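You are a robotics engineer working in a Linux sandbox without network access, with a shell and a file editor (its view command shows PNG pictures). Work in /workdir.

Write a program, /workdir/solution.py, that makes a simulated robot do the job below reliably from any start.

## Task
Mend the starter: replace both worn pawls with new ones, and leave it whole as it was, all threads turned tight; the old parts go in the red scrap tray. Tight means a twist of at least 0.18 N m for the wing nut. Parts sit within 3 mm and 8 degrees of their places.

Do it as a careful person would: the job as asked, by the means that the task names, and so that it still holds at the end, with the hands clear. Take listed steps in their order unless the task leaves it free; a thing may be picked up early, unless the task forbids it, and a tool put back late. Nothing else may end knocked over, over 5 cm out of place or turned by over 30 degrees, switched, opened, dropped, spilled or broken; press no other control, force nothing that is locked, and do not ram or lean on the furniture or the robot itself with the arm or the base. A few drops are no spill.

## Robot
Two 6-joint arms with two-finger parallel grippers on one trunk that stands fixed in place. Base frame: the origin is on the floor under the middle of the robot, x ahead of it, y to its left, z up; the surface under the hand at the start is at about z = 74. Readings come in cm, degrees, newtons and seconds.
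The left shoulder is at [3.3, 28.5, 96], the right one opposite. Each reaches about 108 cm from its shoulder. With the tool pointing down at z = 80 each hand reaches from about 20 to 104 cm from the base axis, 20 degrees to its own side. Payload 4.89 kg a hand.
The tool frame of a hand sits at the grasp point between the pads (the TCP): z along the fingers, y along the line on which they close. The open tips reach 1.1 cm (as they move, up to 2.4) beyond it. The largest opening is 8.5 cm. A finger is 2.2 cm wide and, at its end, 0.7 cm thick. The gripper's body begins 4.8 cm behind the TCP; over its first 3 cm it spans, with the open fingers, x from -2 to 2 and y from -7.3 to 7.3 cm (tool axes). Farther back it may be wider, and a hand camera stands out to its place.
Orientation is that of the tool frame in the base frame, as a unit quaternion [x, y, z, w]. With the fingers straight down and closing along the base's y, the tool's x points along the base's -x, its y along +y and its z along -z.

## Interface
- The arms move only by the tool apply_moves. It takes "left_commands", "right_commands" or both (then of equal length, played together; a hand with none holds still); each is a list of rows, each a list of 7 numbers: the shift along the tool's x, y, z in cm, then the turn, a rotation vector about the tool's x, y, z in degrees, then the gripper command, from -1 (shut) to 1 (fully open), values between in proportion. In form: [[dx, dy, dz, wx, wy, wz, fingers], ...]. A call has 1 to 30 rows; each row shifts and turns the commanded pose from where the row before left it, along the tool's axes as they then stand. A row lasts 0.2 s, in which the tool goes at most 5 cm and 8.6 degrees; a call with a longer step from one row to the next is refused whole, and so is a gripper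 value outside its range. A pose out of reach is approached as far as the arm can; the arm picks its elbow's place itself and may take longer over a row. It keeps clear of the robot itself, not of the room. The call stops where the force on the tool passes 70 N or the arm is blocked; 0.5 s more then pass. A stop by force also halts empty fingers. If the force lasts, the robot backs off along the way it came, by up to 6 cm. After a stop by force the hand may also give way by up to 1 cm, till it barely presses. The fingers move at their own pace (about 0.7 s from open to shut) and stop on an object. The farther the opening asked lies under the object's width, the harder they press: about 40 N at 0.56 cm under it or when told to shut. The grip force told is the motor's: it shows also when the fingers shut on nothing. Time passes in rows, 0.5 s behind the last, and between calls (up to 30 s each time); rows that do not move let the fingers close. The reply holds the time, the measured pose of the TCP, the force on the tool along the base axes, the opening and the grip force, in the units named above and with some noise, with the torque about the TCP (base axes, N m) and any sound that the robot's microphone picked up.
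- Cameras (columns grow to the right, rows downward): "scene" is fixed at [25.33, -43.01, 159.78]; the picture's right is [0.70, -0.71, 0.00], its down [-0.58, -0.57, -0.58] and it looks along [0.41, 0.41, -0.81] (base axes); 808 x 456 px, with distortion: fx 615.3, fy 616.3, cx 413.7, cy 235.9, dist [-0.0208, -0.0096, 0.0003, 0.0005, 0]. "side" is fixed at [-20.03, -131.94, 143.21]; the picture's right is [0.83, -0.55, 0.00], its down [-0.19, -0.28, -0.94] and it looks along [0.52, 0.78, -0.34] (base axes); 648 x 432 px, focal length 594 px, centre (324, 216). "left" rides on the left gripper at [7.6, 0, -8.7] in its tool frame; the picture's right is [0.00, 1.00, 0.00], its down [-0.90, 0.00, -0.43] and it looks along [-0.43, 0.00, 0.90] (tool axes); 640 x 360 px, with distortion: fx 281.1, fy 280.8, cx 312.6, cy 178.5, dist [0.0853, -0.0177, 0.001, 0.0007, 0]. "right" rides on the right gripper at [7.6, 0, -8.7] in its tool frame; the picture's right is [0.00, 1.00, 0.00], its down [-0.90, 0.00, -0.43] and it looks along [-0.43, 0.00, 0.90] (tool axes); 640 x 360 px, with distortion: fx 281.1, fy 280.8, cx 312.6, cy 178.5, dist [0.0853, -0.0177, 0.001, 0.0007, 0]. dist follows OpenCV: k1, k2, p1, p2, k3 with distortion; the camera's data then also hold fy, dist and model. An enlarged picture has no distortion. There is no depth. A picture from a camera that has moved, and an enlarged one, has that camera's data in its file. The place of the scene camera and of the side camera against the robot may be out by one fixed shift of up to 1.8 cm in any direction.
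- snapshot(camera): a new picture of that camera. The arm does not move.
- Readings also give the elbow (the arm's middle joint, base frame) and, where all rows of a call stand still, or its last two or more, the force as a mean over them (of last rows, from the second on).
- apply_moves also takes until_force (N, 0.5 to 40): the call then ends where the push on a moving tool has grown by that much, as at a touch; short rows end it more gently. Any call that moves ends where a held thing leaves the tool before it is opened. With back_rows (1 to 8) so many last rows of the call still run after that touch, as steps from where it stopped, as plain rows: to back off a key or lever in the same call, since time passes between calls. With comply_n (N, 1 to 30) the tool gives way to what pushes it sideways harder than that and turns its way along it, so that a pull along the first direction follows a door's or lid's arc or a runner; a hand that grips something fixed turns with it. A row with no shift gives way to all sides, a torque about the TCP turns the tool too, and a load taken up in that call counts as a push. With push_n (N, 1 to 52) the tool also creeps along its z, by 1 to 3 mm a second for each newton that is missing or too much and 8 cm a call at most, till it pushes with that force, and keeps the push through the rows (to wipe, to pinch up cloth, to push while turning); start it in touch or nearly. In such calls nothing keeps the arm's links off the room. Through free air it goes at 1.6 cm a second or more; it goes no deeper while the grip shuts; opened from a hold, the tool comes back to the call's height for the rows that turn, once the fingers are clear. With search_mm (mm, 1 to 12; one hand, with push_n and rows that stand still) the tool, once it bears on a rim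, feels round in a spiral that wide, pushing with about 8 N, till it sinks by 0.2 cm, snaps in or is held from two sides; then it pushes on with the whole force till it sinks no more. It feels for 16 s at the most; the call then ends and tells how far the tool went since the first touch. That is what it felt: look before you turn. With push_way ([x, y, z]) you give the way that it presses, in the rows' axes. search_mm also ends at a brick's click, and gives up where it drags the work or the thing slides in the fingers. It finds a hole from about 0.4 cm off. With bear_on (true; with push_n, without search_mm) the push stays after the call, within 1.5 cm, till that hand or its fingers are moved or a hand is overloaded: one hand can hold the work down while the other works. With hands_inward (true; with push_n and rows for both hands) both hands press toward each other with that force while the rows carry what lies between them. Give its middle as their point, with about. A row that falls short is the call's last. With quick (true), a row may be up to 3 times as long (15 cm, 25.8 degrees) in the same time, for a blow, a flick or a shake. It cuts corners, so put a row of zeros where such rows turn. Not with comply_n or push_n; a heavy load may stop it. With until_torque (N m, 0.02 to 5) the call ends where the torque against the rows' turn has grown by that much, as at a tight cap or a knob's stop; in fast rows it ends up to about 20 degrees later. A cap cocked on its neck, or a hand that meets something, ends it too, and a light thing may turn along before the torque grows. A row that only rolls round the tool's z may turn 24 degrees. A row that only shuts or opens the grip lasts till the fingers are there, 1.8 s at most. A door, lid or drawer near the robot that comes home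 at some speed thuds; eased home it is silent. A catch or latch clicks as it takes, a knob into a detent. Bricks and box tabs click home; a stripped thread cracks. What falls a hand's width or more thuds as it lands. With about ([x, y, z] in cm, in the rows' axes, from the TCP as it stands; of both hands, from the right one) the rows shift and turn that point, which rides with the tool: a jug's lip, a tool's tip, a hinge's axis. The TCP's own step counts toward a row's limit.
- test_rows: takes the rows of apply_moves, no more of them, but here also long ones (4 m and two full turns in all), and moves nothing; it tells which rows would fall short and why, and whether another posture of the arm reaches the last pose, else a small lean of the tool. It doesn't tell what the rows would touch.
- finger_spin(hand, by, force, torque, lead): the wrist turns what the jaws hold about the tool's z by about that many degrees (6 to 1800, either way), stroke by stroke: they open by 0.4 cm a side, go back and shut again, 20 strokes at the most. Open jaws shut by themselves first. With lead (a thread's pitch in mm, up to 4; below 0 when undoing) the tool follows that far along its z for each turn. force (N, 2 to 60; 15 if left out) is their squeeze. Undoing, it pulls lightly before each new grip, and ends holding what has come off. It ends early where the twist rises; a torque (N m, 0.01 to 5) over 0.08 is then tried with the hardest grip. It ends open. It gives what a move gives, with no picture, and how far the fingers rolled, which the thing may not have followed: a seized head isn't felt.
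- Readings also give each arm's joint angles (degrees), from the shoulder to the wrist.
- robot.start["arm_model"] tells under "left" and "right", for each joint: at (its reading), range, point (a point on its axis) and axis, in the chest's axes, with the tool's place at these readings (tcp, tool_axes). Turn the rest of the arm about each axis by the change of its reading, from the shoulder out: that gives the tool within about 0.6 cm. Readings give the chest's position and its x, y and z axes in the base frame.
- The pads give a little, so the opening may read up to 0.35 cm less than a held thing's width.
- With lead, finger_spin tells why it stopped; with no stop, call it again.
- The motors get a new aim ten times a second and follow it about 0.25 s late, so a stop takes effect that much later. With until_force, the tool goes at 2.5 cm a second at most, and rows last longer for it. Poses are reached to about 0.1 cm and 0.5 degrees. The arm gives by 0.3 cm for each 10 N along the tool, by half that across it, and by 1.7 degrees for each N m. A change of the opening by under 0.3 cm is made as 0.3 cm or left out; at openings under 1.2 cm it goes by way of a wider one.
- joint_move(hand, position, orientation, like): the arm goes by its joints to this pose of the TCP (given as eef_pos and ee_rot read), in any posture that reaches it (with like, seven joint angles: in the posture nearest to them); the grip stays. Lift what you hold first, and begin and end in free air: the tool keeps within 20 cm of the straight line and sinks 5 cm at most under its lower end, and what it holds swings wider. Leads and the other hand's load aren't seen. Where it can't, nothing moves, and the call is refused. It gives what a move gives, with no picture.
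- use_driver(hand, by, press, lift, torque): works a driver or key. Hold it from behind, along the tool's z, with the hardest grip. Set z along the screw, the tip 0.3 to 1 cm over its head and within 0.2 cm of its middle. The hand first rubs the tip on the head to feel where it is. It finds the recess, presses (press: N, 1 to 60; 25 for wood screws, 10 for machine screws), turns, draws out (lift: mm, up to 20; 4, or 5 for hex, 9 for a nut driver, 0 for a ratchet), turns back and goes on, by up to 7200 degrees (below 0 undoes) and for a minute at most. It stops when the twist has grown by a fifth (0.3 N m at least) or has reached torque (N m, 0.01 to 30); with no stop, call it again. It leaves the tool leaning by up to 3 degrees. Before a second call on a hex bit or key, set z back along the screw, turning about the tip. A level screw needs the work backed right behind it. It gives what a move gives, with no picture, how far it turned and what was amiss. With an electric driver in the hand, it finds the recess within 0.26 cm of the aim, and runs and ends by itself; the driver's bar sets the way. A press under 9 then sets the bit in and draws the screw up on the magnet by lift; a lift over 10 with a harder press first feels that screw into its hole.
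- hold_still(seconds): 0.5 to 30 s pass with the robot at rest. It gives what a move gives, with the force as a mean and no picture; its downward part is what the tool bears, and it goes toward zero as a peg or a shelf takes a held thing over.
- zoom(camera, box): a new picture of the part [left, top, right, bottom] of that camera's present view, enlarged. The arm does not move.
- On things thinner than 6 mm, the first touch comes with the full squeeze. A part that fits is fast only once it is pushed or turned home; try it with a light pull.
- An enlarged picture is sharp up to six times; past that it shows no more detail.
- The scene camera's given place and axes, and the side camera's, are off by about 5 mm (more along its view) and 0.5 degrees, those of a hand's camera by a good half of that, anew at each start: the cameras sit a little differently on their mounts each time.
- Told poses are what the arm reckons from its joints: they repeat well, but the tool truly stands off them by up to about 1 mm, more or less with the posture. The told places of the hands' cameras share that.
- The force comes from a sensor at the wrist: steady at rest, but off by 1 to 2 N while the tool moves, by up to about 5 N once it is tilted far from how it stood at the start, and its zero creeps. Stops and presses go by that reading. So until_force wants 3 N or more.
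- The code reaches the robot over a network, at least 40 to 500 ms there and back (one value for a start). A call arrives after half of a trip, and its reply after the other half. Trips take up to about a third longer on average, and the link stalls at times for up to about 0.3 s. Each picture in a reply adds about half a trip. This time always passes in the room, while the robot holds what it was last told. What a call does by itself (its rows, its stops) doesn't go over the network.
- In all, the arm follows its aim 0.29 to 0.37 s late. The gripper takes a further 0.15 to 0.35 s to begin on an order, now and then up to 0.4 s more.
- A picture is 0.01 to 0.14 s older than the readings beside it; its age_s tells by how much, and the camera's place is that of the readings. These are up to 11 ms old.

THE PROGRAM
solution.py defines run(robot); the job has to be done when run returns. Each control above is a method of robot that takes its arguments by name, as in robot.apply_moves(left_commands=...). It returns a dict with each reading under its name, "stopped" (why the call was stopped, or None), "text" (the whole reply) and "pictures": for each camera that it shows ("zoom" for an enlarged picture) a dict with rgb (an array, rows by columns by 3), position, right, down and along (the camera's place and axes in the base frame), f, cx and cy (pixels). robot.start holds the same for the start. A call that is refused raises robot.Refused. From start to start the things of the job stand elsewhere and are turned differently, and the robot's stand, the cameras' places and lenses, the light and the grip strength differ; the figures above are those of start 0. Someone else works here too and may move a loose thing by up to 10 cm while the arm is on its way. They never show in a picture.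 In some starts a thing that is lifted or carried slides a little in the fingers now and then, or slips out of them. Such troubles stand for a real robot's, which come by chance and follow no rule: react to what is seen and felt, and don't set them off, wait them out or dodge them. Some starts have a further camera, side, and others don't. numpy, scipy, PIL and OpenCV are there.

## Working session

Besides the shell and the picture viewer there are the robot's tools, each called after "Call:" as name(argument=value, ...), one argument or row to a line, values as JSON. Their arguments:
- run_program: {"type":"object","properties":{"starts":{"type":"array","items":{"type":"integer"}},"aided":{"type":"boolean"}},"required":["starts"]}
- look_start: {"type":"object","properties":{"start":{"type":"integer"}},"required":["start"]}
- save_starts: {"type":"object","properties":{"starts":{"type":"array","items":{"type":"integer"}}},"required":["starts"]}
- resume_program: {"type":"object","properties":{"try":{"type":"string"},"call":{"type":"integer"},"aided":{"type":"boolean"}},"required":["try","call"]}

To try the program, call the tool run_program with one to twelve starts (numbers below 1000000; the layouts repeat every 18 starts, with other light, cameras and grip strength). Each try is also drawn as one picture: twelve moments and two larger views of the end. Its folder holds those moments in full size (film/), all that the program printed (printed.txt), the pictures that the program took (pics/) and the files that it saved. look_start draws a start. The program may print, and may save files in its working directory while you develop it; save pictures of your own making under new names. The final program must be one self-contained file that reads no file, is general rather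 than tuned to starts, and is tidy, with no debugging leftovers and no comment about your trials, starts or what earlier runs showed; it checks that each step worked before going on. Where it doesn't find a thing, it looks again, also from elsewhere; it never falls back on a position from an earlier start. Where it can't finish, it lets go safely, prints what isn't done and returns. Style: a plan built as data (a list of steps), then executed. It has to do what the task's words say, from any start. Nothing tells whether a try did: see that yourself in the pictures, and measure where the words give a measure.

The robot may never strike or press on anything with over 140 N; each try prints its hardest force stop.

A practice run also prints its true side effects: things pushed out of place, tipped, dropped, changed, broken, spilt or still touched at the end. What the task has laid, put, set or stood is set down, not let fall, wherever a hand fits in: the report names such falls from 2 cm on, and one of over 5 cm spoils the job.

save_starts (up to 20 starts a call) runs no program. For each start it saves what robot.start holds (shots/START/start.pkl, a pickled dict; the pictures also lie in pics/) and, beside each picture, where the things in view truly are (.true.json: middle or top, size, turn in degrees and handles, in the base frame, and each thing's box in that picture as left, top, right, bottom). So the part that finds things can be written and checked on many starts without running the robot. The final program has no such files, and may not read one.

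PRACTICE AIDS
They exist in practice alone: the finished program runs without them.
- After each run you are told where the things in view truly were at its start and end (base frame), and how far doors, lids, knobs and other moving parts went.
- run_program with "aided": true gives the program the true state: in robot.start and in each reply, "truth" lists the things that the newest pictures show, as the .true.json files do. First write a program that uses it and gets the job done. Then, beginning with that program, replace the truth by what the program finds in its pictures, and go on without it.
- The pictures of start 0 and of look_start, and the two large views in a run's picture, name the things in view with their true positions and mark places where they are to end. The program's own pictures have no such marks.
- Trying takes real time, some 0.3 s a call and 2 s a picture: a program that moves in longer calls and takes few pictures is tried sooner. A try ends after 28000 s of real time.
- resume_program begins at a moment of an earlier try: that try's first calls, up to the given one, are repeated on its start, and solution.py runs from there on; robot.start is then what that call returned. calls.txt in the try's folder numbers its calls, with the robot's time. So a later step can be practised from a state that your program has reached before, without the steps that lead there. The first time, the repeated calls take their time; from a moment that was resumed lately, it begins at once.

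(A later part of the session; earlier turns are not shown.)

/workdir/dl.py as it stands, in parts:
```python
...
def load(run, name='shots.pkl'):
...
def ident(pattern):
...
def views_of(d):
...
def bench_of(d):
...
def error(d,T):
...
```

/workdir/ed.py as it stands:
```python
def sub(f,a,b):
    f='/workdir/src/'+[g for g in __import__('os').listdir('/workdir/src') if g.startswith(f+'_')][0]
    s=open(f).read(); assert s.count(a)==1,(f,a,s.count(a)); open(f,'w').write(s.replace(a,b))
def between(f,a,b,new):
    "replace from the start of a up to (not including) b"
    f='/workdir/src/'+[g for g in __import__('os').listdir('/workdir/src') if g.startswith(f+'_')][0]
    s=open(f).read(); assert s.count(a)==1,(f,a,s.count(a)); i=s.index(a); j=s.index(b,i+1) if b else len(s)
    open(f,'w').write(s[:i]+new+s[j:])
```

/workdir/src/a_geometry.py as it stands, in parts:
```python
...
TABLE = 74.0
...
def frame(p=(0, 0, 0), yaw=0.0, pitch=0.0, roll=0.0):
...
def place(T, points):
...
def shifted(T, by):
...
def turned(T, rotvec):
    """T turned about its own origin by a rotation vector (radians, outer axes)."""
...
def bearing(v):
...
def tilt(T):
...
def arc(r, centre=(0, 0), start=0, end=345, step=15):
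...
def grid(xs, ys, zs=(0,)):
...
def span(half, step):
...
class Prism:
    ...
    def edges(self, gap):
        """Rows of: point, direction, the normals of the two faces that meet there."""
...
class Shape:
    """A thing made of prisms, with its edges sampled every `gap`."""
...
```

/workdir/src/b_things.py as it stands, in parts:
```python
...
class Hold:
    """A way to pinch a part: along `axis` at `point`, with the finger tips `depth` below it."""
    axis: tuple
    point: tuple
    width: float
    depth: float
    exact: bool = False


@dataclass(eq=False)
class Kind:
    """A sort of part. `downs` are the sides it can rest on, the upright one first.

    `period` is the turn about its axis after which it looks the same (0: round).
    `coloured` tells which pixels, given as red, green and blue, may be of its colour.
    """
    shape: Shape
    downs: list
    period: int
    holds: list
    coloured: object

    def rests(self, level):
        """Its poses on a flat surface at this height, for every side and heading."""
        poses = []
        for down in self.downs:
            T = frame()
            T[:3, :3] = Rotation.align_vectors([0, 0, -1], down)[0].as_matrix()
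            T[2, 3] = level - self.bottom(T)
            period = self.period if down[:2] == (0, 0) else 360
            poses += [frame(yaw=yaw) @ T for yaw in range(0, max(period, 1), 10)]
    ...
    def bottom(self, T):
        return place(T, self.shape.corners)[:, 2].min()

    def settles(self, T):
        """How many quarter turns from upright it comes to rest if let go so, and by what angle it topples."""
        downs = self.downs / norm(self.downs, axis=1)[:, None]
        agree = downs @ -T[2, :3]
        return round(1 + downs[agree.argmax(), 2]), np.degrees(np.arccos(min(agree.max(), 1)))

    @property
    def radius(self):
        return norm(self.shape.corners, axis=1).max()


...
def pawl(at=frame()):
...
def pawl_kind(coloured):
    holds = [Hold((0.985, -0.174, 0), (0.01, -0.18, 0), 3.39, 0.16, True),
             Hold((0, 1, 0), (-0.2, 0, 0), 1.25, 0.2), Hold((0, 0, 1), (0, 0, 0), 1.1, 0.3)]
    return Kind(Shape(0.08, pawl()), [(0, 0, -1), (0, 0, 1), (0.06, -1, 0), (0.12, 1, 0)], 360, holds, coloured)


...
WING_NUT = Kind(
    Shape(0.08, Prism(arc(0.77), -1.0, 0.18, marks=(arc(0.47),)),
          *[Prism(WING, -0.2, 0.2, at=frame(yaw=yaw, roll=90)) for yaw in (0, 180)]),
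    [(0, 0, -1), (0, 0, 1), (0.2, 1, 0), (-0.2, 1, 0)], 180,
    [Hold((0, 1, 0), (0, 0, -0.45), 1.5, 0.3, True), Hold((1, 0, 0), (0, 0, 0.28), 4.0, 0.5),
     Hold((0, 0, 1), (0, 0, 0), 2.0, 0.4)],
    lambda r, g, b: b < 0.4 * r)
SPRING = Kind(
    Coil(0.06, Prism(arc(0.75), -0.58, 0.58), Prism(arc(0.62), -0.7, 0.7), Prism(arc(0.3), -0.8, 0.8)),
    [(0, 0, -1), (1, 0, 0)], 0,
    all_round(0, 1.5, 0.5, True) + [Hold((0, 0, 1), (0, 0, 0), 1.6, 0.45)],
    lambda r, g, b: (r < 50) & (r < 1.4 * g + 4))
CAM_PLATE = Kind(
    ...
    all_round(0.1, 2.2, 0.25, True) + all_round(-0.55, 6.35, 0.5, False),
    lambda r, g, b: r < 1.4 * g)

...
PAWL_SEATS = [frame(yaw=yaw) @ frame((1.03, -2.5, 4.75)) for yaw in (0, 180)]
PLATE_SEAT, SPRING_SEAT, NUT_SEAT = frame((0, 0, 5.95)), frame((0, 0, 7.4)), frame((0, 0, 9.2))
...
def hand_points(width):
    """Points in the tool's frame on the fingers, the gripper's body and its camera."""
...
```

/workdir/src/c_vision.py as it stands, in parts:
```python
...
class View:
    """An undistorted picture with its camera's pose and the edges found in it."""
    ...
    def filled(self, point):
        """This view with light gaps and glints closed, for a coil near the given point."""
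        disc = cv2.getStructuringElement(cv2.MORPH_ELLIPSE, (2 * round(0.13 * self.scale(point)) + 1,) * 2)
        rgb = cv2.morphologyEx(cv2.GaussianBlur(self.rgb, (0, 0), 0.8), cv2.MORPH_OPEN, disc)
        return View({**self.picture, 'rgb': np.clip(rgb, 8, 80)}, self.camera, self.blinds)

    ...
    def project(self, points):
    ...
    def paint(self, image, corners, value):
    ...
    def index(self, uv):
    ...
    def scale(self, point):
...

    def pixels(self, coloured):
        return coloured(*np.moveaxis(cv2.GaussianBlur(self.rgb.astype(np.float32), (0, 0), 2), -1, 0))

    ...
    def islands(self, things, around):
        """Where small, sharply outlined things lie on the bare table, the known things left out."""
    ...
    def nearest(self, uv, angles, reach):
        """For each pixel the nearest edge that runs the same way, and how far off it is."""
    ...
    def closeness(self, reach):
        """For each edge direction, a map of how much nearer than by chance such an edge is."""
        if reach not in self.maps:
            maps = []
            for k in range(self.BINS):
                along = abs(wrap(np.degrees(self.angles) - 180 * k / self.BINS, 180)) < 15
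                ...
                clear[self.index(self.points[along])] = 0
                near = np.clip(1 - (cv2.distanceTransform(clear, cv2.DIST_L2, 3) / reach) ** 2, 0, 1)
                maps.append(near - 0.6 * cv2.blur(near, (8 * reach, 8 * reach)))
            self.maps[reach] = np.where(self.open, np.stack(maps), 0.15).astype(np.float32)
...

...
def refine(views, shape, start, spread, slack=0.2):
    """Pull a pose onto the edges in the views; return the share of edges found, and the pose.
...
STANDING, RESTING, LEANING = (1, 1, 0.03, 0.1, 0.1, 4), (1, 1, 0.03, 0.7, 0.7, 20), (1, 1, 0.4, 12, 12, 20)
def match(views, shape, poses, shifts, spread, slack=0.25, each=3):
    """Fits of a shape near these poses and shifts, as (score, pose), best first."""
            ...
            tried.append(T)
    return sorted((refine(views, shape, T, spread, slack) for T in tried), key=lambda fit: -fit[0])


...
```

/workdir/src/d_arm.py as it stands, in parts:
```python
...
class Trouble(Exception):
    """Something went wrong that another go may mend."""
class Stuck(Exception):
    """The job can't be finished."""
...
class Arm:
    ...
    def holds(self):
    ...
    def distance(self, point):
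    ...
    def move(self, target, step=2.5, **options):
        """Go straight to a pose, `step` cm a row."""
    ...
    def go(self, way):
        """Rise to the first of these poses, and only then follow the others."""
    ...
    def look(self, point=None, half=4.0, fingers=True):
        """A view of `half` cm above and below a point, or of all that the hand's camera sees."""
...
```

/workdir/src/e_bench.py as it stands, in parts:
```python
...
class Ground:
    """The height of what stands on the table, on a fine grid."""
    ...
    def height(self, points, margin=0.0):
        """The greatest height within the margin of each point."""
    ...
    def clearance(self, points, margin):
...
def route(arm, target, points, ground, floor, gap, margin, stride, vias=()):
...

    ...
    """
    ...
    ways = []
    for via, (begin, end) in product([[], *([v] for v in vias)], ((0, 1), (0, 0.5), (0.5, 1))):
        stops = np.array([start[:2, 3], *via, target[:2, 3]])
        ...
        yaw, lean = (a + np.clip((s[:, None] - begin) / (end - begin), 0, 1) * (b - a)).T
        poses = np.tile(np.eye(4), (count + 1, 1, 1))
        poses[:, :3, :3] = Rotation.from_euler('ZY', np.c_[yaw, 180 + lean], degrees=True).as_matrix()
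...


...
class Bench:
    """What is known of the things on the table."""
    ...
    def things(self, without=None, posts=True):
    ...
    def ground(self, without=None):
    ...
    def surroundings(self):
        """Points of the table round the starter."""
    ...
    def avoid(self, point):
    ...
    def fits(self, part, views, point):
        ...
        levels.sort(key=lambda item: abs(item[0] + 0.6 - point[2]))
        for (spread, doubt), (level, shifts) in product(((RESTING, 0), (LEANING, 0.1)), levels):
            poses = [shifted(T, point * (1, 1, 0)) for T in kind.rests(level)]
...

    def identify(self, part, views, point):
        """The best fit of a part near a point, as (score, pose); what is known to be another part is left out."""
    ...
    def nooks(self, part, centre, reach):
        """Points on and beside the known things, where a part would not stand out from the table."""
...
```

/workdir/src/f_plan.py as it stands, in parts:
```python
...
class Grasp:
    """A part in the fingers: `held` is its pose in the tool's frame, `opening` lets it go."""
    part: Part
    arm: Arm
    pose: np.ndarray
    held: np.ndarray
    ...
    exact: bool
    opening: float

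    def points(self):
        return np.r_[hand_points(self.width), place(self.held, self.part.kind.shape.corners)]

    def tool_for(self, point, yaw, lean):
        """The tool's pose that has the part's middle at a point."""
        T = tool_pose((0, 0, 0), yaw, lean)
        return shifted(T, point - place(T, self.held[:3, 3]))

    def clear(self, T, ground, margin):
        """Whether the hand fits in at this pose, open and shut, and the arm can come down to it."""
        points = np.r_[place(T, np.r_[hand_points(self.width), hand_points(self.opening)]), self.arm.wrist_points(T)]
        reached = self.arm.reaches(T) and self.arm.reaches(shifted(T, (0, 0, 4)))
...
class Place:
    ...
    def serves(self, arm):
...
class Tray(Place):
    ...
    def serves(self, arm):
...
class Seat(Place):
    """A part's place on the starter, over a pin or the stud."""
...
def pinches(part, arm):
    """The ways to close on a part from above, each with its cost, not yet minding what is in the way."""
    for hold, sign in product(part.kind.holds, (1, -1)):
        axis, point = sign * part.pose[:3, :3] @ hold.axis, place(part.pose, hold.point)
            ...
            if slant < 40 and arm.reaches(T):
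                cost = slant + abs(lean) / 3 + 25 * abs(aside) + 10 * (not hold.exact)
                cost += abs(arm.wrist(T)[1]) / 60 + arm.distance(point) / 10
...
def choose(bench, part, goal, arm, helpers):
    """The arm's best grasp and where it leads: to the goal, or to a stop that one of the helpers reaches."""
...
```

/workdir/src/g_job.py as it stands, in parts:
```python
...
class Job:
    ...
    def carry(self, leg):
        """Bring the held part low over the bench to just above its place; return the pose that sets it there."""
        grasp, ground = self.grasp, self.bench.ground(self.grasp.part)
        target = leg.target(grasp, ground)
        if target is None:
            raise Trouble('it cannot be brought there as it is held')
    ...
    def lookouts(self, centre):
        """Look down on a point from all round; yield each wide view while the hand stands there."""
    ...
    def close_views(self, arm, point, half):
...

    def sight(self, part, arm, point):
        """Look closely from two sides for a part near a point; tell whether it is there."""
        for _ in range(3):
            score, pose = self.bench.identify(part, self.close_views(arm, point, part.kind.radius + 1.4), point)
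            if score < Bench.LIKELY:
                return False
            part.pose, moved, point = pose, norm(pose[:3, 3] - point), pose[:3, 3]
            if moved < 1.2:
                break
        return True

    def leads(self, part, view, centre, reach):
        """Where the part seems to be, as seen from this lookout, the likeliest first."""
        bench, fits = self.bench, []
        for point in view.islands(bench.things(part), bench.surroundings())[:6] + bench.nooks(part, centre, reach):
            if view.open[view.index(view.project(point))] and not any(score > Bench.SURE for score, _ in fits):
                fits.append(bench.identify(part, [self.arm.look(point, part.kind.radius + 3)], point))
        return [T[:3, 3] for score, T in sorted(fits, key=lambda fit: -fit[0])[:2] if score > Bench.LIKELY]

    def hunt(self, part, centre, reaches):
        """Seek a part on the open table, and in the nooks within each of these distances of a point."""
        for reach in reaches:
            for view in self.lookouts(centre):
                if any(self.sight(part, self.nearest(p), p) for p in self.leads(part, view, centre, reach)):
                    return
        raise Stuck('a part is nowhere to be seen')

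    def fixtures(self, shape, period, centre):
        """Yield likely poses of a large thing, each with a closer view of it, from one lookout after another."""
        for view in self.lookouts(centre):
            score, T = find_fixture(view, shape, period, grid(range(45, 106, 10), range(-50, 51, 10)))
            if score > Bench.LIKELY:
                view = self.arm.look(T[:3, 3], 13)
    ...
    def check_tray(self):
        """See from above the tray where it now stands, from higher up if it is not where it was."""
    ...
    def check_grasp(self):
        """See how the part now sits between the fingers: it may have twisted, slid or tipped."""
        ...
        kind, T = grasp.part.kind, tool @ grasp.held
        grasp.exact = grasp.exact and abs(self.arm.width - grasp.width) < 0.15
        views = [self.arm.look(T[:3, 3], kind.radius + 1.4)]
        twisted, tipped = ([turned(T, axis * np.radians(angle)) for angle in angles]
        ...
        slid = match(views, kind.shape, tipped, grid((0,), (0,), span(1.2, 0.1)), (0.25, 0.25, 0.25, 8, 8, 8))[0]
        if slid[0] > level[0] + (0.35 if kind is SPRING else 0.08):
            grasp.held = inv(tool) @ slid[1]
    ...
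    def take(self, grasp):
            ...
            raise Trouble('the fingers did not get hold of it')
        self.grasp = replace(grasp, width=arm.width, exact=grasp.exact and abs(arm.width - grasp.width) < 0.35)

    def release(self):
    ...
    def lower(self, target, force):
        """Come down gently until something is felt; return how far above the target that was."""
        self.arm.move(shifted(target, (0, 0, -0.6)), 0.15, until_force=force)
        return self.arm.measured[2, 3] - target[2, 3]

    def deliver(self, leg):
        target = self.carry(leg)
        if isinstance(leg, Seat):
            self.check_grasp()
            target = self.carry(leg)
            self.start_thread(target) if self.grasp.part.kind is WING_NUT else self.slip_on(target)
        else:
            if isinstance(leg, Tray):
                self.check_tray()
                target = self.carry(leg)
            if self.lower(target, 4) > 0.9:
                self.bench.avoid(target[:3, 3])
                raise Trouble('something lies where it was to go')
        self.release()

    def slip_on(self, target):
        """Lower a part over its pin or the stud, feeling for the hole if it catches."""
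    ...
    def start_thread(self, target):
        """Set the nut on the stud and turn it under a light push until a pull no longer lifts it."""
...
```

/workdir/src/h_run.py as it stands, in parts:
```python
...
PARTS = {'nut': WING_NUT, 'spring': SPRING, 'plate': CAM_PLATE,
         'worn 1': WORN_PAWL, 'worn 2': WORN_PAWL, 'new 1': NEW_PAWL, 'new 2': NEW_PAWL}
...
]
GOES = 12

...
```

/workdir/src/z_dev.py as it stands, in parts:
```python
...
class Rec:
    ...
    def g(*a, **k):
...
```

```bash
cd /workdir; cat > mc.py <<'E'
"Monte Carlo: can a part lying against the starter or tray be taken?"
from dl import *
import sys,time,collections
class R:
    start=pickle.load(open('runs/015_start19/calls.pkl','rb'))[0]
rng=np.random.default_rng(int(sys.argv[1])); arms=[Arm(R,s) for s in ('right','left')]
def scene(name):
    b=Bench(PARTS); x,y=rng.choice([65.5,75.5,80.5]),rng.choice([-5,0,10]); b.starter=b.reel=frame((x,y,TABLE)); b.tray=frame((x,y+27,TABLE),rng.uniform(60,120))
    b.free=np.ones(Ground.CELLS,'u1'); b.tall=np.full(Ground.CELLS,TABLE,'f4'); b.tall[Ground.index((x+16,0))[0]:]=TABLE+12; b.free[b.tall>TABLE]=0
    if name in('nut','spring','plate'):
        for n,s in zip(('new 1','new 2'),PAWL_SEATS): b.parts[n].pose=b.reel@s
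    if name in('nut','spring'): b.parts['plate'].pose=b.reel@PLATE_SEAT
    if name=='nut': b.parts['spring'].pose=b.reel@SPRING_SEAT
    return b
def dense(kind): return np.r_[kind.shape.corners,kind.shape.edges[:,0]]
res=collections.defaultdict(list); bad=[]; t0=time.time()
while time.time()-t0<float(sys.argv[2]):
    name=rng.choice(['nut','spring','new 2','new 2','worn 1']); b=scene(name); part=b.parts[name]; g=b.ground(part); pts=dense(part.kind)
    while True:
        p=b.stud+(rng.uniform(-13,13),rng.uniform(-14,14),0); lv=float(g.height(p))
        if lv>78.25 or 75.2<lv<78.1: continue
        rs=part.kind.rests(lv); d=part.kind.downs[rng.integers(len(part.kind.downs))]
        rs=[T for T in rs if np.array(d)@-T[2,:3]/norm(d)>0.999]
        T=shifted(frame(yaw=rng.uniform(0,360))@rs[0],p*(1,1,0)); free=lambda T:g.clearance(place(T,pts),0.0)>-0.02 and abs(g.height(T[:3,3])-lv)<.05
        if not free(T): continue
        u=(b.stud-p)*(1,1,0); u/=norm(u); k=0
        while free(shifted(T,u*0.05)) and k<80: T=shifted(T,u*0.05); k+=1
        if k<80: break
    part.pose=T
    goal=Tray(b) if name[0]=='w' else Seat(b,{'nut':NUT_SEAT,'spring':SPRING_SEAT,'new 2':PAWL_SEATS[1]}[name])
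    helpers=[a for a in arms if goal.serves(a)]; t1=time.time()
    r=next((x for a in arms if a.distance(part.middle)<98 for x in [choose(b,part,goal,a,helpers)] if x[0]),None)
    res[name[:3],round(lv,1)].append((r is not None,time.time()-t1))
    if r is None: bad.append((name,(T[:3,3]-b.stud).round(1).tolist(),round(tilt(T)),round(bearing(T[:3,0]))))
print({k:f'{sum(a for a,_ in v)}/{len(v)}' for k,v in sorted(res.items())}.__repr__().replace("'",''), 'tmax',round(max(t for v in res.values() for _,t in v),1))
if len(sys.argv)>3: print(*bad[:int(sys.argv[3])],sep='\n')
E
export OMP_NUM_THREADS=1; python mc.py 0 100 & python mc.py 1 100; wait; python - <<'E'
import glob,pickle,collections
C=collections.Counter()
for d in glob.glob('/workdir/runs/01[45]_*'):
    st,calls=pickle.load(open(d+'/calls.pkl','rb')); prev=1
    for nm,kw,rep in calls:
        if nm!='apply_moves' or isinstance(rep,str): continue
        side='left' if 'left_commands' in kw else 'right'; g=kw[side+'_commands'][0][6]
        if g==-1 and prev!=-1: C[round(rep[side+'_width']*20)/20]+=1
        prev=g
print(sorted(C.items()))
E
```

```text
{(new, 74.0): 106/151, (new, 75.1): 64/88, (new, 78.2): 45/50, (nut, 74.0): 49/62, (nut, 75.1): 33/43, (nut, 78.2): 20/20, (spr, 74.0): 57/74, (spr, 75.1): 33/46, (spr, 78.2): 11/16, (wor, 74.0): 45/69, (wor, 75.1): 30/40, (wor, 78.2): 29/32} tmax 1.1
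{(new, 74.0): 113/151, (new, 75.1): 66/85, (new, 78.2): 57/65, (nut, 74.0): 63/77, (nut, 75.1): 37/51, (nut, 78.2): 28/28, (spr, 74.0): 58/75, (spr, 75.1): 24/40, (spr, 78.2): 27/30, (wor, 74.0): 42/68, (wor, 75.1): 33/44, (wor, 78.2): 19/22} tmax 0.9
[(0.0, 26), (0.4, 2), (1.1, 2), (1.3, 1), (1.45, 195), (1.5, 295), (1.55, 5), (2.05, 8), (2.1, 5), (2.15, 18), (2.2, 4), (3.15, 1), (3.2, 8), (3.35, 2), (3.4, 86), (3.95, 2), (6.3, 1)]
```

```bash
cd /workdir; cat > e5.py <<'E'
from ed import *
sub('b','''    depth: float
    exact: bool = False
''','''    depth: float
    exact: bool = False
    cost: float = 0.0
''')
sub('b','''    @property
    def radius''','''    def oblique_holds(self, T):
        """Pinches along every level direction at the two outermost points: a last resort in a tight corner."""
        corners = place(T, self.shape.corners)
        for axis in np.c_[arc(1, end=170, step=10), np.zeros(18)]:
            ends = corners[[(corners @ axis).argmin(), (corners @ axis).argmax()]]
            width, askew = (ends[1] - ends[0]) @ axis, abs(np.cross(ends[1] - ends[0], axis)[2])
            point = (*ends.mean(0)[:2], self.bottom(T) + 0.5)
            if askew < min(1.9, 0.7 * width):
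                yield Hold(axis @ T[:3, :3], place(inv(T), point), round(width, 1), 0.2, cost=40 + 100 * askew / width)

    @property
    def radius''')
sub('f','product(part.kind.holds, (1, -1))','product([*part.kind.holds, *part.kind.oblique_holds(part.pose)], (1, -1))')
sub('f','cost = slant + abs(lean) / 3','cost = hold.cost + slant + abs(lean) / 3')
sub('f','''    """A part in the fingers: `held` is its pose in the tool's frame, `opening` lets it go."""''','''    """A part in the fingers: `held` is its pose in the tool's frame, `opening` lets it go.

    `exact` tells that it is held true enough to be fitted; it may hang `droop` lower than thought.
    """''')
sub('f','''    opening: float

    def points(self):
        return np.r_[hand_points(self.width), place(self.held, self.part.kind.shape.corners)]
''','''    opening: float
    droop: float = 0.0

    def feel(self):
        """Compare the fingers' opening with what it should be: a change means that the part has turned."""
        change, self.width = abs(self.arm.width - self.width), self.arm.width
        self.exact = self.exact and change < 0.2
        self.droop = self.part.kind.radius + 0.8 if change > 0.4 else self.droop

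    def points(self):
        part = place(self.held, self.part.kind.shape.corners)
        return np.r_[hand_points(self.width), part, part + (0, 0, self.droop)]
''')
sub('g','''        self.grasp = replace(grasp, width=arm.width, exact=grasp.exact and abs(arm.width - grasp.width) < 0.35)
''','''        self.grasp = grasp
''')
sub('g','''        grasp.exact = grasp.exact and abs(self.arm.width - grasp.width) < 0.15
''','')
sub('g','''        target = leg.target(grasp, ground)
''','''        grasp.feel()
        target = leg.target(grasp, ground)
''')
sub('g','self.arm.move(shifted(target, (0, 0, -0.6)), 0.15, until_force=force)','self.arm.move(shifted(target, (0, 0, -0.6 - self.grasp.droop)), 0.15, until_force=force)')
between('g','    def deliver','    def slip_on','''    def deliver(self, leg):
        """Carry the held part to a place, see to it that part and place are as thought, and let it go there."""
        self.carry(leg)
        if isinstance(leg, Seat):
            self.check_grasp()
        elif isinstance(leg, Tray):
            self.check_tray()
        target = self.carry(leg)
        if isinstance(leg, Seat):
            self.start_thread(target) if self.grasp.part.kind is WING_NUT else self.slip_on(target)
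        elif self.lower(target, 4) > 0.9 and self.arm.holds():
            self.bench.avoid(target[:3, 3])
            raise Trouble('something lies where it was to go')
        self.release()

''')
between('e','    for via, (begin, end) in product','        poses = np.tile','''    whole, early, late = (0, 1), (0, 0.5), (0.5, 1)
    orders = (whole, whole), (early, early), (late, late), (early, late), (late, early)
    for via, order in product([[], *([v] for v in vias)], orders[:5 if abs(b - a)[1] > 5 else 3]):
        begin, end = np.transpose(order)
        stops = np.array([start[:2, 3], *via, target[:2, 3]])
        run = np.r_[0, (norm(np.diff(stops, axis=0), axis=1) + 1e-6).cumsum()]
        count = stride * (int(max(run[-1] / 1.2 / stride, norm((b - a) / (end - begin)) / 7.5)) + 1)
        s = np.linspace(0, 1, count + 1)
        yaw, lean = (a + np.clip((s[:, None] - begin) / (end - begin), 0, 1) * (b - a)).T
''')
sub('c','''                near = np.clip(1 - (cv2.distanceTransform(clear, cv2.DIST_L2, 3) / reach) ** 2, 0, 1)
''','''                near = 1 - (np.minimum(cv2.distanceTransform(clear, cv2.DIST_L2, 3), reach) / reach) ** 2
''')
sub('h','GOES = 12','GOES = 24')
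E
python e5.py; export OMP_NUM_THREADS=1; python mc.py 0 200 25 & python mc.py 1 200; wait
```

```text
{(new, 74.0): 190/194, (new, 75.1): 109/112, (new, 78.2): 62/62, (nut, 74.0): 79/80, (nut, 75.1): 53/54, (nut, 78.2): 24/24, (spr, 74.0): 91/94, (spr, 75.1): 47/52, (spr, 78.2): 25/25, (wor, 74.0): 83/88, (wor, 75.1): 50/51, (wor, 78.2): 39/39} tmax 3.0
{(new, 74.0): 176/181, (new, 75.1): 98/101, (new, 78.2): 71/71, (nut, 74.0): 91/91, (nut, 75.1): 60/62, (nut, 78.2): 33/33, (spr, 74.0): 91/93, (spr, 75.1): 39/47, (spr, 78.2): 36/36, (wor, 74.0): 77/80, (wor, 75.1): 50/56, (wor, 78.2): 30/30} tmax 2.0
(np.str_('spring'), [7.9, 1.7, 1.8], 90, 104)
(np.str_('spring'), [7.9, -1.9, 1.8], 90, -7)
(np.str_('spring'), [-5.4, 5.9, 1.9], 0, 61)
(np.str_('spring'), [-5.8, 5.8, 1.8], 90, 89)
(np.str_('worn 1'), [10.5, -1.7, 0.5], 90, -65)
(np.str_('worn 1'), [1.4, 11.1, 0.6], 90, -1)
(np.str_('new 2'), [1.4, 11.4, 0.5], 90, 166)
(np.str_('worn 1'), [10.6, 1.8, 0.5], 0, 47)
(np.str_('worn 1'), [-0.2, 8.8, 1.6], 0, 64)
(np.str_('nut'), [-6.2, 5.4, 1.9], 90, 45)
(np.str_('nut'), [-6.5, 6.8, 1.9], 90, 173)
(np.str_('worn 1'), [-1.1, 8.8, 1.6], 0, 60)
(np.str_('new 2'), [11.0, -1.5, 0.6], 90, 160)
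(np.str_('new 2'), [10.4, 3.0, 0.5], 180, -61)
(np.str_('spring'), [-0.1, 11.4, 0.7], 90, 34)
(np.str_('new 2'), [-6.4, 6.3, 1.6], 90, -46)
(np.str_('spring'), [-5.4, 6.1, 1.8], 90, 21)
(np.str_('spring'), [10.0, 0.7, 0.8], 0, 107)
(np.str_('worn 1'), [7.4, 3.2, 1.6], 0, -84)
(np.str_('new 2'), [0.2, 8.1, 1.7], 90, 14)
(np.str_('spring'), [-5.5, 6.0, 1.8], 90, 6)
(np.str_('new 2'), [-5.7, 5.5, 1.6], 0, -111)
(np.str_('new 2'), [-4.7, 11.6, 0.5], 0, 23)
(np.str_('spring'), [-5.7, 5.8, 1.8], 90, -35)
(np.str_('worn 1'), [-6.4, 5.2, 1.6], 90, 31)
```

```bash
cd /workdir; cat > t18.py <<'E'
from dl import *
import sys
D=[d for d in ident('01[45]_*') if d['kind']=='SPRING']
def truth(d):
    c=[t for t in d['truth'] if t['name']=='brake spring' and 'centre' in t]; return c[0] if c else None
groups={}
for d in D:
    t=truth(d); near=t is not None and norm((np.array(t['centre'])-d['point'])[:2])<3
    if t is None and d['run']=='014_start9': continue
    key=('false' if not near else 'side' if abs(t['tilt']-90)<40 else 'stud' if t['centre'][2]>80 else 'up')+str(len(d['views']))
    groups.setdefault(key,[]).append(d)
for k,v in groups.items():
    if k[:5]=='false': v.sort(key=lambda d:-d['result'][0]); del v[14:]
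    else: groups[k]=v[::max(1,len(v)//10)]
def region(view,shape,T):
    dark=view.rgb.astype('f4').mean(2); inside=np.zeros_like(view.open); view.paint(inside,place(T,shape.corners),1)
    ring=cv2.dilate(inside,np.ones((3,3)),iterations=round(0.3*view.scale(T[:3,3])))&~cv2.dilate(inside,np.ones((3,3)),iterations=round(0.08*view.scale(T[:3,3])))
    a,b=dark[inside&view.open>0],dark[ring&view.open>0]
    if len(a)<10 or len(b)<10: return 0
    th=max(np.median(a),8)*1.6+4
    return (a<th).mean()-(b<th).mean()
for rad in map(float,sys.argv[1:]):
    def filled(self, point):
        disc = cv2.getStructuringElement(cv2.MORPH_ELLIPSE, (2 * round(rad * self.scale(point)) + 1,) * 2)
        rgb = cv2.morphologyEx(cv2.GaussianBlur(self.rgb, (0, 0), 0.8), cv2.MORPH_OPEN, disc)
        return View({**self.picture, 'rgb': np.clip(rgb, 8, 80)}, self.camera, self.blinds)
    View.filled=filled
    for k,v in sorted(groups.items()):
        R=[]
        for d in v:
            b=bench_of(d); V=views_of(d); s,T=b.identify(b.parts['spring'],V,d['point'])
            R.append((s,error(d,T),0 if T is None else np.mean([region(w.filled(T[:3,3]),SPRING.shape,T) for w in V])))
        R=np.array(R); print(rad,k,len(v),'score',np.percentile(R[:,0],[0,50,100]).round(2),'err',np.percentile(R[:,1],[50,100]).round(2),'region',np.percentile(R[:,2],[0,50,100]).round(2))
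E
export OMP_NUM_THREADS=1; timeout 560 python t18.py 0.13 > o0.txt 2>&1 & timeout 560 python t18.py 0.3 > o1.txt 2>&1; wait; cat o0.txt o1.txt
```

```text
0.13 false1 14 score [0.56 0.61 0.68] err [15.28 19.27] region [0.04 0.7  0.86]
0.13 false2 14 score [0.   0.28 0.5 ] err [16.2 99. ] region [-0.09  0.    0.33]
0.13 side1 13 score [0.33 0.5  0.63] err [0.22 2.27] region [0.75 0.86 0.9 ]
0.13 side2 12 score [0.4  0.48 0.55] err [0.12 0.18] region [0.85 0.9  0.92]
0.13 stud2 12 score [0.7  0.81 0.86] err [0.07 0.12] region [0.6  0.64 0.67]
0.13 up1 1 score [0.99 0.99 0.99] err [0.11 0.11] region [0.93 0.93 0.93]
0.13 up2 12 score [0.92 0.97 1.  ] err [0.07 0.12] region [0.89 0.95 0.97]
0.3 false1 14 score [0.3  0.62 0.67] err [15.27 19.28] region [0.19 0.66 0.87]
0.3 false2 14 score [0.   0.29 0.52] err [16.15 99.  ] region [0.   0.21 0.38]
0.3 side1 13 score [0.34 0.54 0.64] err [0.21 2.22] region [0.7  0.88 0.91]
0.3 side2 12 score [0.39 0.55 0.62] err [0.11 0.17] region [0.87 0.91 0.94]
0.3 stud2 12 score [0.69 0.81 0.85] err [0.07 0.12] region [0.6  0.63 0.66]
0.3 up1 1 score [0.99 0.99 0.99] err [0.11 0.11] region [0.93 0.93 0.93]
0.3 up2 12 score [0.92 0.98 0.99] err [0.07 0.12] region [0.94 0.96 0.97]
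```

```bash
cd /workdir; cat > e6.py <<'E'
from ed import *
sub('c','''    def pixels(self''','''    def blot(self, shape, T):
        """How much more of a convex shape's silhouette is dark than of a band round it."""
        outside = np.ones_like(self.open)
        self.paint(outside, place(T, shape.corners), 0)
        away = cv2.distanceTransform(outside, cv2.DIST_L2, 3)[self.open > 0] / self.scale(T[:3, 3])
        grey = self.rgb[self.open > 0].mean(1)
        core, band = grey[away == 0], grey[(away > 0.08) & (away < 0.3)]
        if min(len(core), len(band)) < 10:
            return 0
        dark = 1.6 * np.median(core) + 4
        return (core < dark).mean() - (band < dark).mean()

    def pixels(self''')
sub('c','round(0.13 * self.scale(point))','round(0.2 * self.scale(point))')
sub('c','''    return sorted((refine(views, shape, T, spread, slack) for T in tried), key=lambda fit: -fit[0])
''','''    fits = [refine(views, shape, T, spread, slack) for T in tried]
    if isinstance(shape, Coil):
        fits = [((score + np.mean([view.blot(shape, T) for view in views])) / 2, T) for score, T in fits]
    return sorted(fits, key=lambda fit: -fit[0])
''')
sub('g','(0.35 if kind is SPRING else 0.08)','(0.3 if kind is SPRING else 0.08)')
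between('e','        for (spread, doubt), (level','    def identify','''        seeds = []
        for level, shifts in levels:
            poses = [shifted(T, point * (1, 1, 0)) for T in kind.rests(level)]
            batch = match(views, kind.shape, poses, shifts, RESTING)
            seeds.append(batch[0])
            yield batch
        tips = [(0, 0, 0)] + [np.radians(angle) * np.r_[axis, 0] for angle in (18, 36, 54) for axis in arc(1, step=30)]
        shifts = grid(span(1.5, 0.25), span(1.5, 0.25), np.arange(-0.6, kind.radius, 0.3))
        for _, seed in sorted(seeds, key=lambda fit: -fit[0])[:2]:
            batch = match(views, kind.shape, [turned(seed, tip) for tip in tips], shifts, LEANING)
            yield [(score - 0.08, T) for score, T in batch if kind.bottom(T) > TABLE - 0.3]

''')
sub('b','''    `coloured` tells which pixels, given as red, green and blue, may be of its colour.
''','''    `coloured` tells which pixels, given as red, green and blue, may be of its colour.
    `likely` is the least score of a fit that is believed.
''')
sub('b','''    coloured: object
''','''    coloured: object
    likely: float
''')
sub('b','''    return Kind(Shape(0.08, pawl()), [(0, 0, -1), (0, 0, 1), (0.06, -1, 0), (0.12, 1, 0)], 360, holds, coloured)''','''    downs = [(0, 0, -1), (0, 0, 1), (0.06, -1, 0), (0.12, 1, 0)]
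    return Kind(Shape(0.08, pawl()), downs, 360, holds, coloured, 0.6)''')
sub('b','b < 0.4 * r)','b < 0.4 * r, 0.55)')
sub('b','(r < 1.4 * g + 4))','(r < 1.4 * g + 4), 0.55)')
sub('b','lambda r, g, b: r < 1.4 * g)','lambda r, g, b: r < 1.4 * g, 0.45)')
between('g','    def sight(self','    def fixtures','''    def sight(self, part, arm, point):
        """Look closely from two sides for a part near a point; tell whether it is there."""
        for _ in range(3):
            score, pose = self.bench.identify(part, self.close_views(arm, point, part.kind.radius + 1.4), point)
            if score < 0.75 * part.kind.likely or norm(pose[:3, 3] - point) < 1.2:
                break
            point = pose[:3, 3]
        if score > part.kind.likely:
            part.pose = pose
        return score > part.kind.likely

    def leads(self, part, view, centre, reach):
        """Where the part seems to be, as seen from this lookout, the likeliest first."""
        bench, fits = self.bench, []
        for point in view.islands(bench.things(part), bench.surroundings())[:6] + bench.nooks(part, centre, reach):
            if view.open[view.index(view.project(point))] and not any(score > Bench.SURE for score, _ in fits):
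                fits.append(bench.identify(part, [self.arm.look(point, part.kind.radius + 3)], point))
        return [T[:3, 3] for score, T in sorted(fits, key=lambda fit: -fit[0]) if score > 0.9 * part.kind.likely]

    def hunt(self, part, centre, reaches):
        """Seek a part on the open table, and in the nooks within each of these distances of a point."""
        for reach in reaches:
            tried = []
            for view in self.lookouts(centre):
                for point in self.leads(part, view, centre, reach)[:4]:
                    if all(norm(point - other) > 1.5 for other in tried):
                        tried.append(point)
                        if self.sight(part, self.nearest(point), point):
                            return
        raise Stuck('a part is nowhere to be seen')

''')
E
python e6.py; cat > t16.py <<'E'
from dl import *
import sys,time
D=ident(sys.argv[1])[int(sys.argv[2])::2]; Q={}; rng=np.random.default_rng(0); t0=time.time()
D=[d for d in D if (d['result'][0]<0.8 or rng.random()<0.15) and (d['kind']!='SPRING' or len(d['views'])==2 or rng.random()<0.1)]
rng.shuffle(D)
for d in D:
    if time.time()-t0>500: break
    b=bench_of(d); part=b.parts[d['name']]; V=views_of(d); t1=time.time()
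    s,T=b.identify(part,V,d['point']); e1=error(d,T)
    if e1<90: Q.setdefault(d['kind']+str(len(V))+('T' if e1<0.35*(4-len(V))/2 or (len(V)==1 and e1<2) else 'f'),[]).append((round(float(s),2),f"{d['run'][1:3]}/{d['run'][9:]}:{d['n']}",round(e1,1),round(time.time()-t1,1)))
    if d['kind']!='CAM_PLATE' and len(V)==2 and rng.random()<0.3:
        P=b.parts['plate']
        if norm(P.middle-d['point'])>9: P.pose=None; Q.setdefault('plate absent f',[]).append((round(float(b.identify(P,V,d['point'])[0]),2),d['run'][9:]+f":{d['n']}",0,0))
pickle.dump(Q,open(f'o{sys.argv[2]}.pkl','wb'))
E
cat > t16b.py <<'E'
import pickle
Q={}
for k in (0,1):
    for a,b in pickle.load(open(f'o{k}.pkl','rb')).items(): Q.setdefault(a,[]).extend(b)
for k,v in sorted(Q.items()):
    v.sort(reverse=k[-1]=='f'); print(k,len(v),'med',v[len(v)//2][0],'tmax',max(x[3] for x in v),*[f'{a}({b},{c})' for a,b,c,_ in v[:4]])
E
export OMP_NUM_THREADS=1; (python t16.py '01[45]_*' 0 & python t16.py '01[45]_*' 1; wait); python t16b.py
```

```text
CAM_PLATE2T 44 med 0.79 tmax 2.2 0.69(14/15:387,0.1) 0.69(14/17:300,0.2) 0.72(14/17:175,0.1) 0.73(14/16:277,0.1)
CAM_PLATE2f 4 med 0.25 tmax 2.2 0.52(15/25:326,0.8) 0.44(15/25:161,0.6) 0.25(14/13:163,9.8) 0.1(14/12:262,12.6)
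NEW_PAWL1T 12 med 0.8 tmax 1.6 0.7(14/15:327,0.3) 0.72(15/18:333,1.0) 0.73(14/15:31,0.2) 0.75(15/19:16,0.2)
NEW_PAWL1f 55 med 0.37 tmax 2.0 0.68(15/18:334,10.3) 0.67(14/15:310,9.6) 0.63(14/15:45,25.9) 0.62(15/18:330,8.8)
NEW_PAWL2T 16 med 0.98 tmax 1.5 0.92(15/28:320,0.1) 0.96(14/13:266,0.1) 0.97(15/19:274,0.1) 0.97(15/19:300,0.1)
NEW_PAWL2f 11 med 0.33 tmax 4.2 0.54(15/28:247,3.0) 0.53(15/22:245,15.3) 0.51(15/19:266,7.3) 0.4(14/15:336,5.9)
SPRING1T 7 med 0.64 tmax 1.4 0.45(15/21:205,1.2) 0.61(15/33:170,0.1) 0.63(15/21:414,0.2) 0.64(15/33:153,0.1)
SPRING1f 14 med 0.36 tmax 1.7 0.65(15/33:309,17.7) 0.55(15/33:489,20.8) 0.55(15/21:275,12.2) 0.54(15/33:271,2.1)
SPRING2T 48 med 0.71 tmax 3.5 0.63(15/33:225,0.1) 0.63(15/33:431,0.2) 0.63(15/33:500,0.1) 0.64(14/17:320,0.0)
SPRING2f 12 med 0.29 tmax 3.6 0.41(15/33:293,19.9) 0.33(15/21:244,13.5) 0.32(15/21:454,13.5) 0.32(15/21:293,16.4)
WING_NUT1T 1 med 0.85 tmax 0.3 0.85(14/13:342,0.1)
WING_NUT2T 20 med 0.9 tmax 1.8 0.78(14/17:337,0.1) 0.79(14/13:346,0.1) 0.81(15/21:141,0.2) 0.85(14/17:154,0.1)
WING_NUT2f 2 med 0.19 tmax 3.2 0.3(15/21:132,2.9) 0.19(14/13:338,4.8)
WORN_PAWL1T 1 med 0.99 tmax 0.4 0.99(15/23:214,0.1)
WORN_PAWL1f 3 med 0.42 tmax 1.4 0.5(14/7:247,17.7) 0.42(14/7:249,31.3) 0.36(14/7:237,26.1)
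WORN_PAWL2T 14 med 0.91 tmax 1.6 0.68(15/25:220,0.1) 0.79(15/22:173,0.1) 0.8(14/7:198,0.2) 0.81(14/17:217,0.1)
plate absent f 33 med 0.12 tmax 0 0.32(19:266,0) 0.31(22:173,0) 0.29(22:293,0) 0.29(18:204,0)
```

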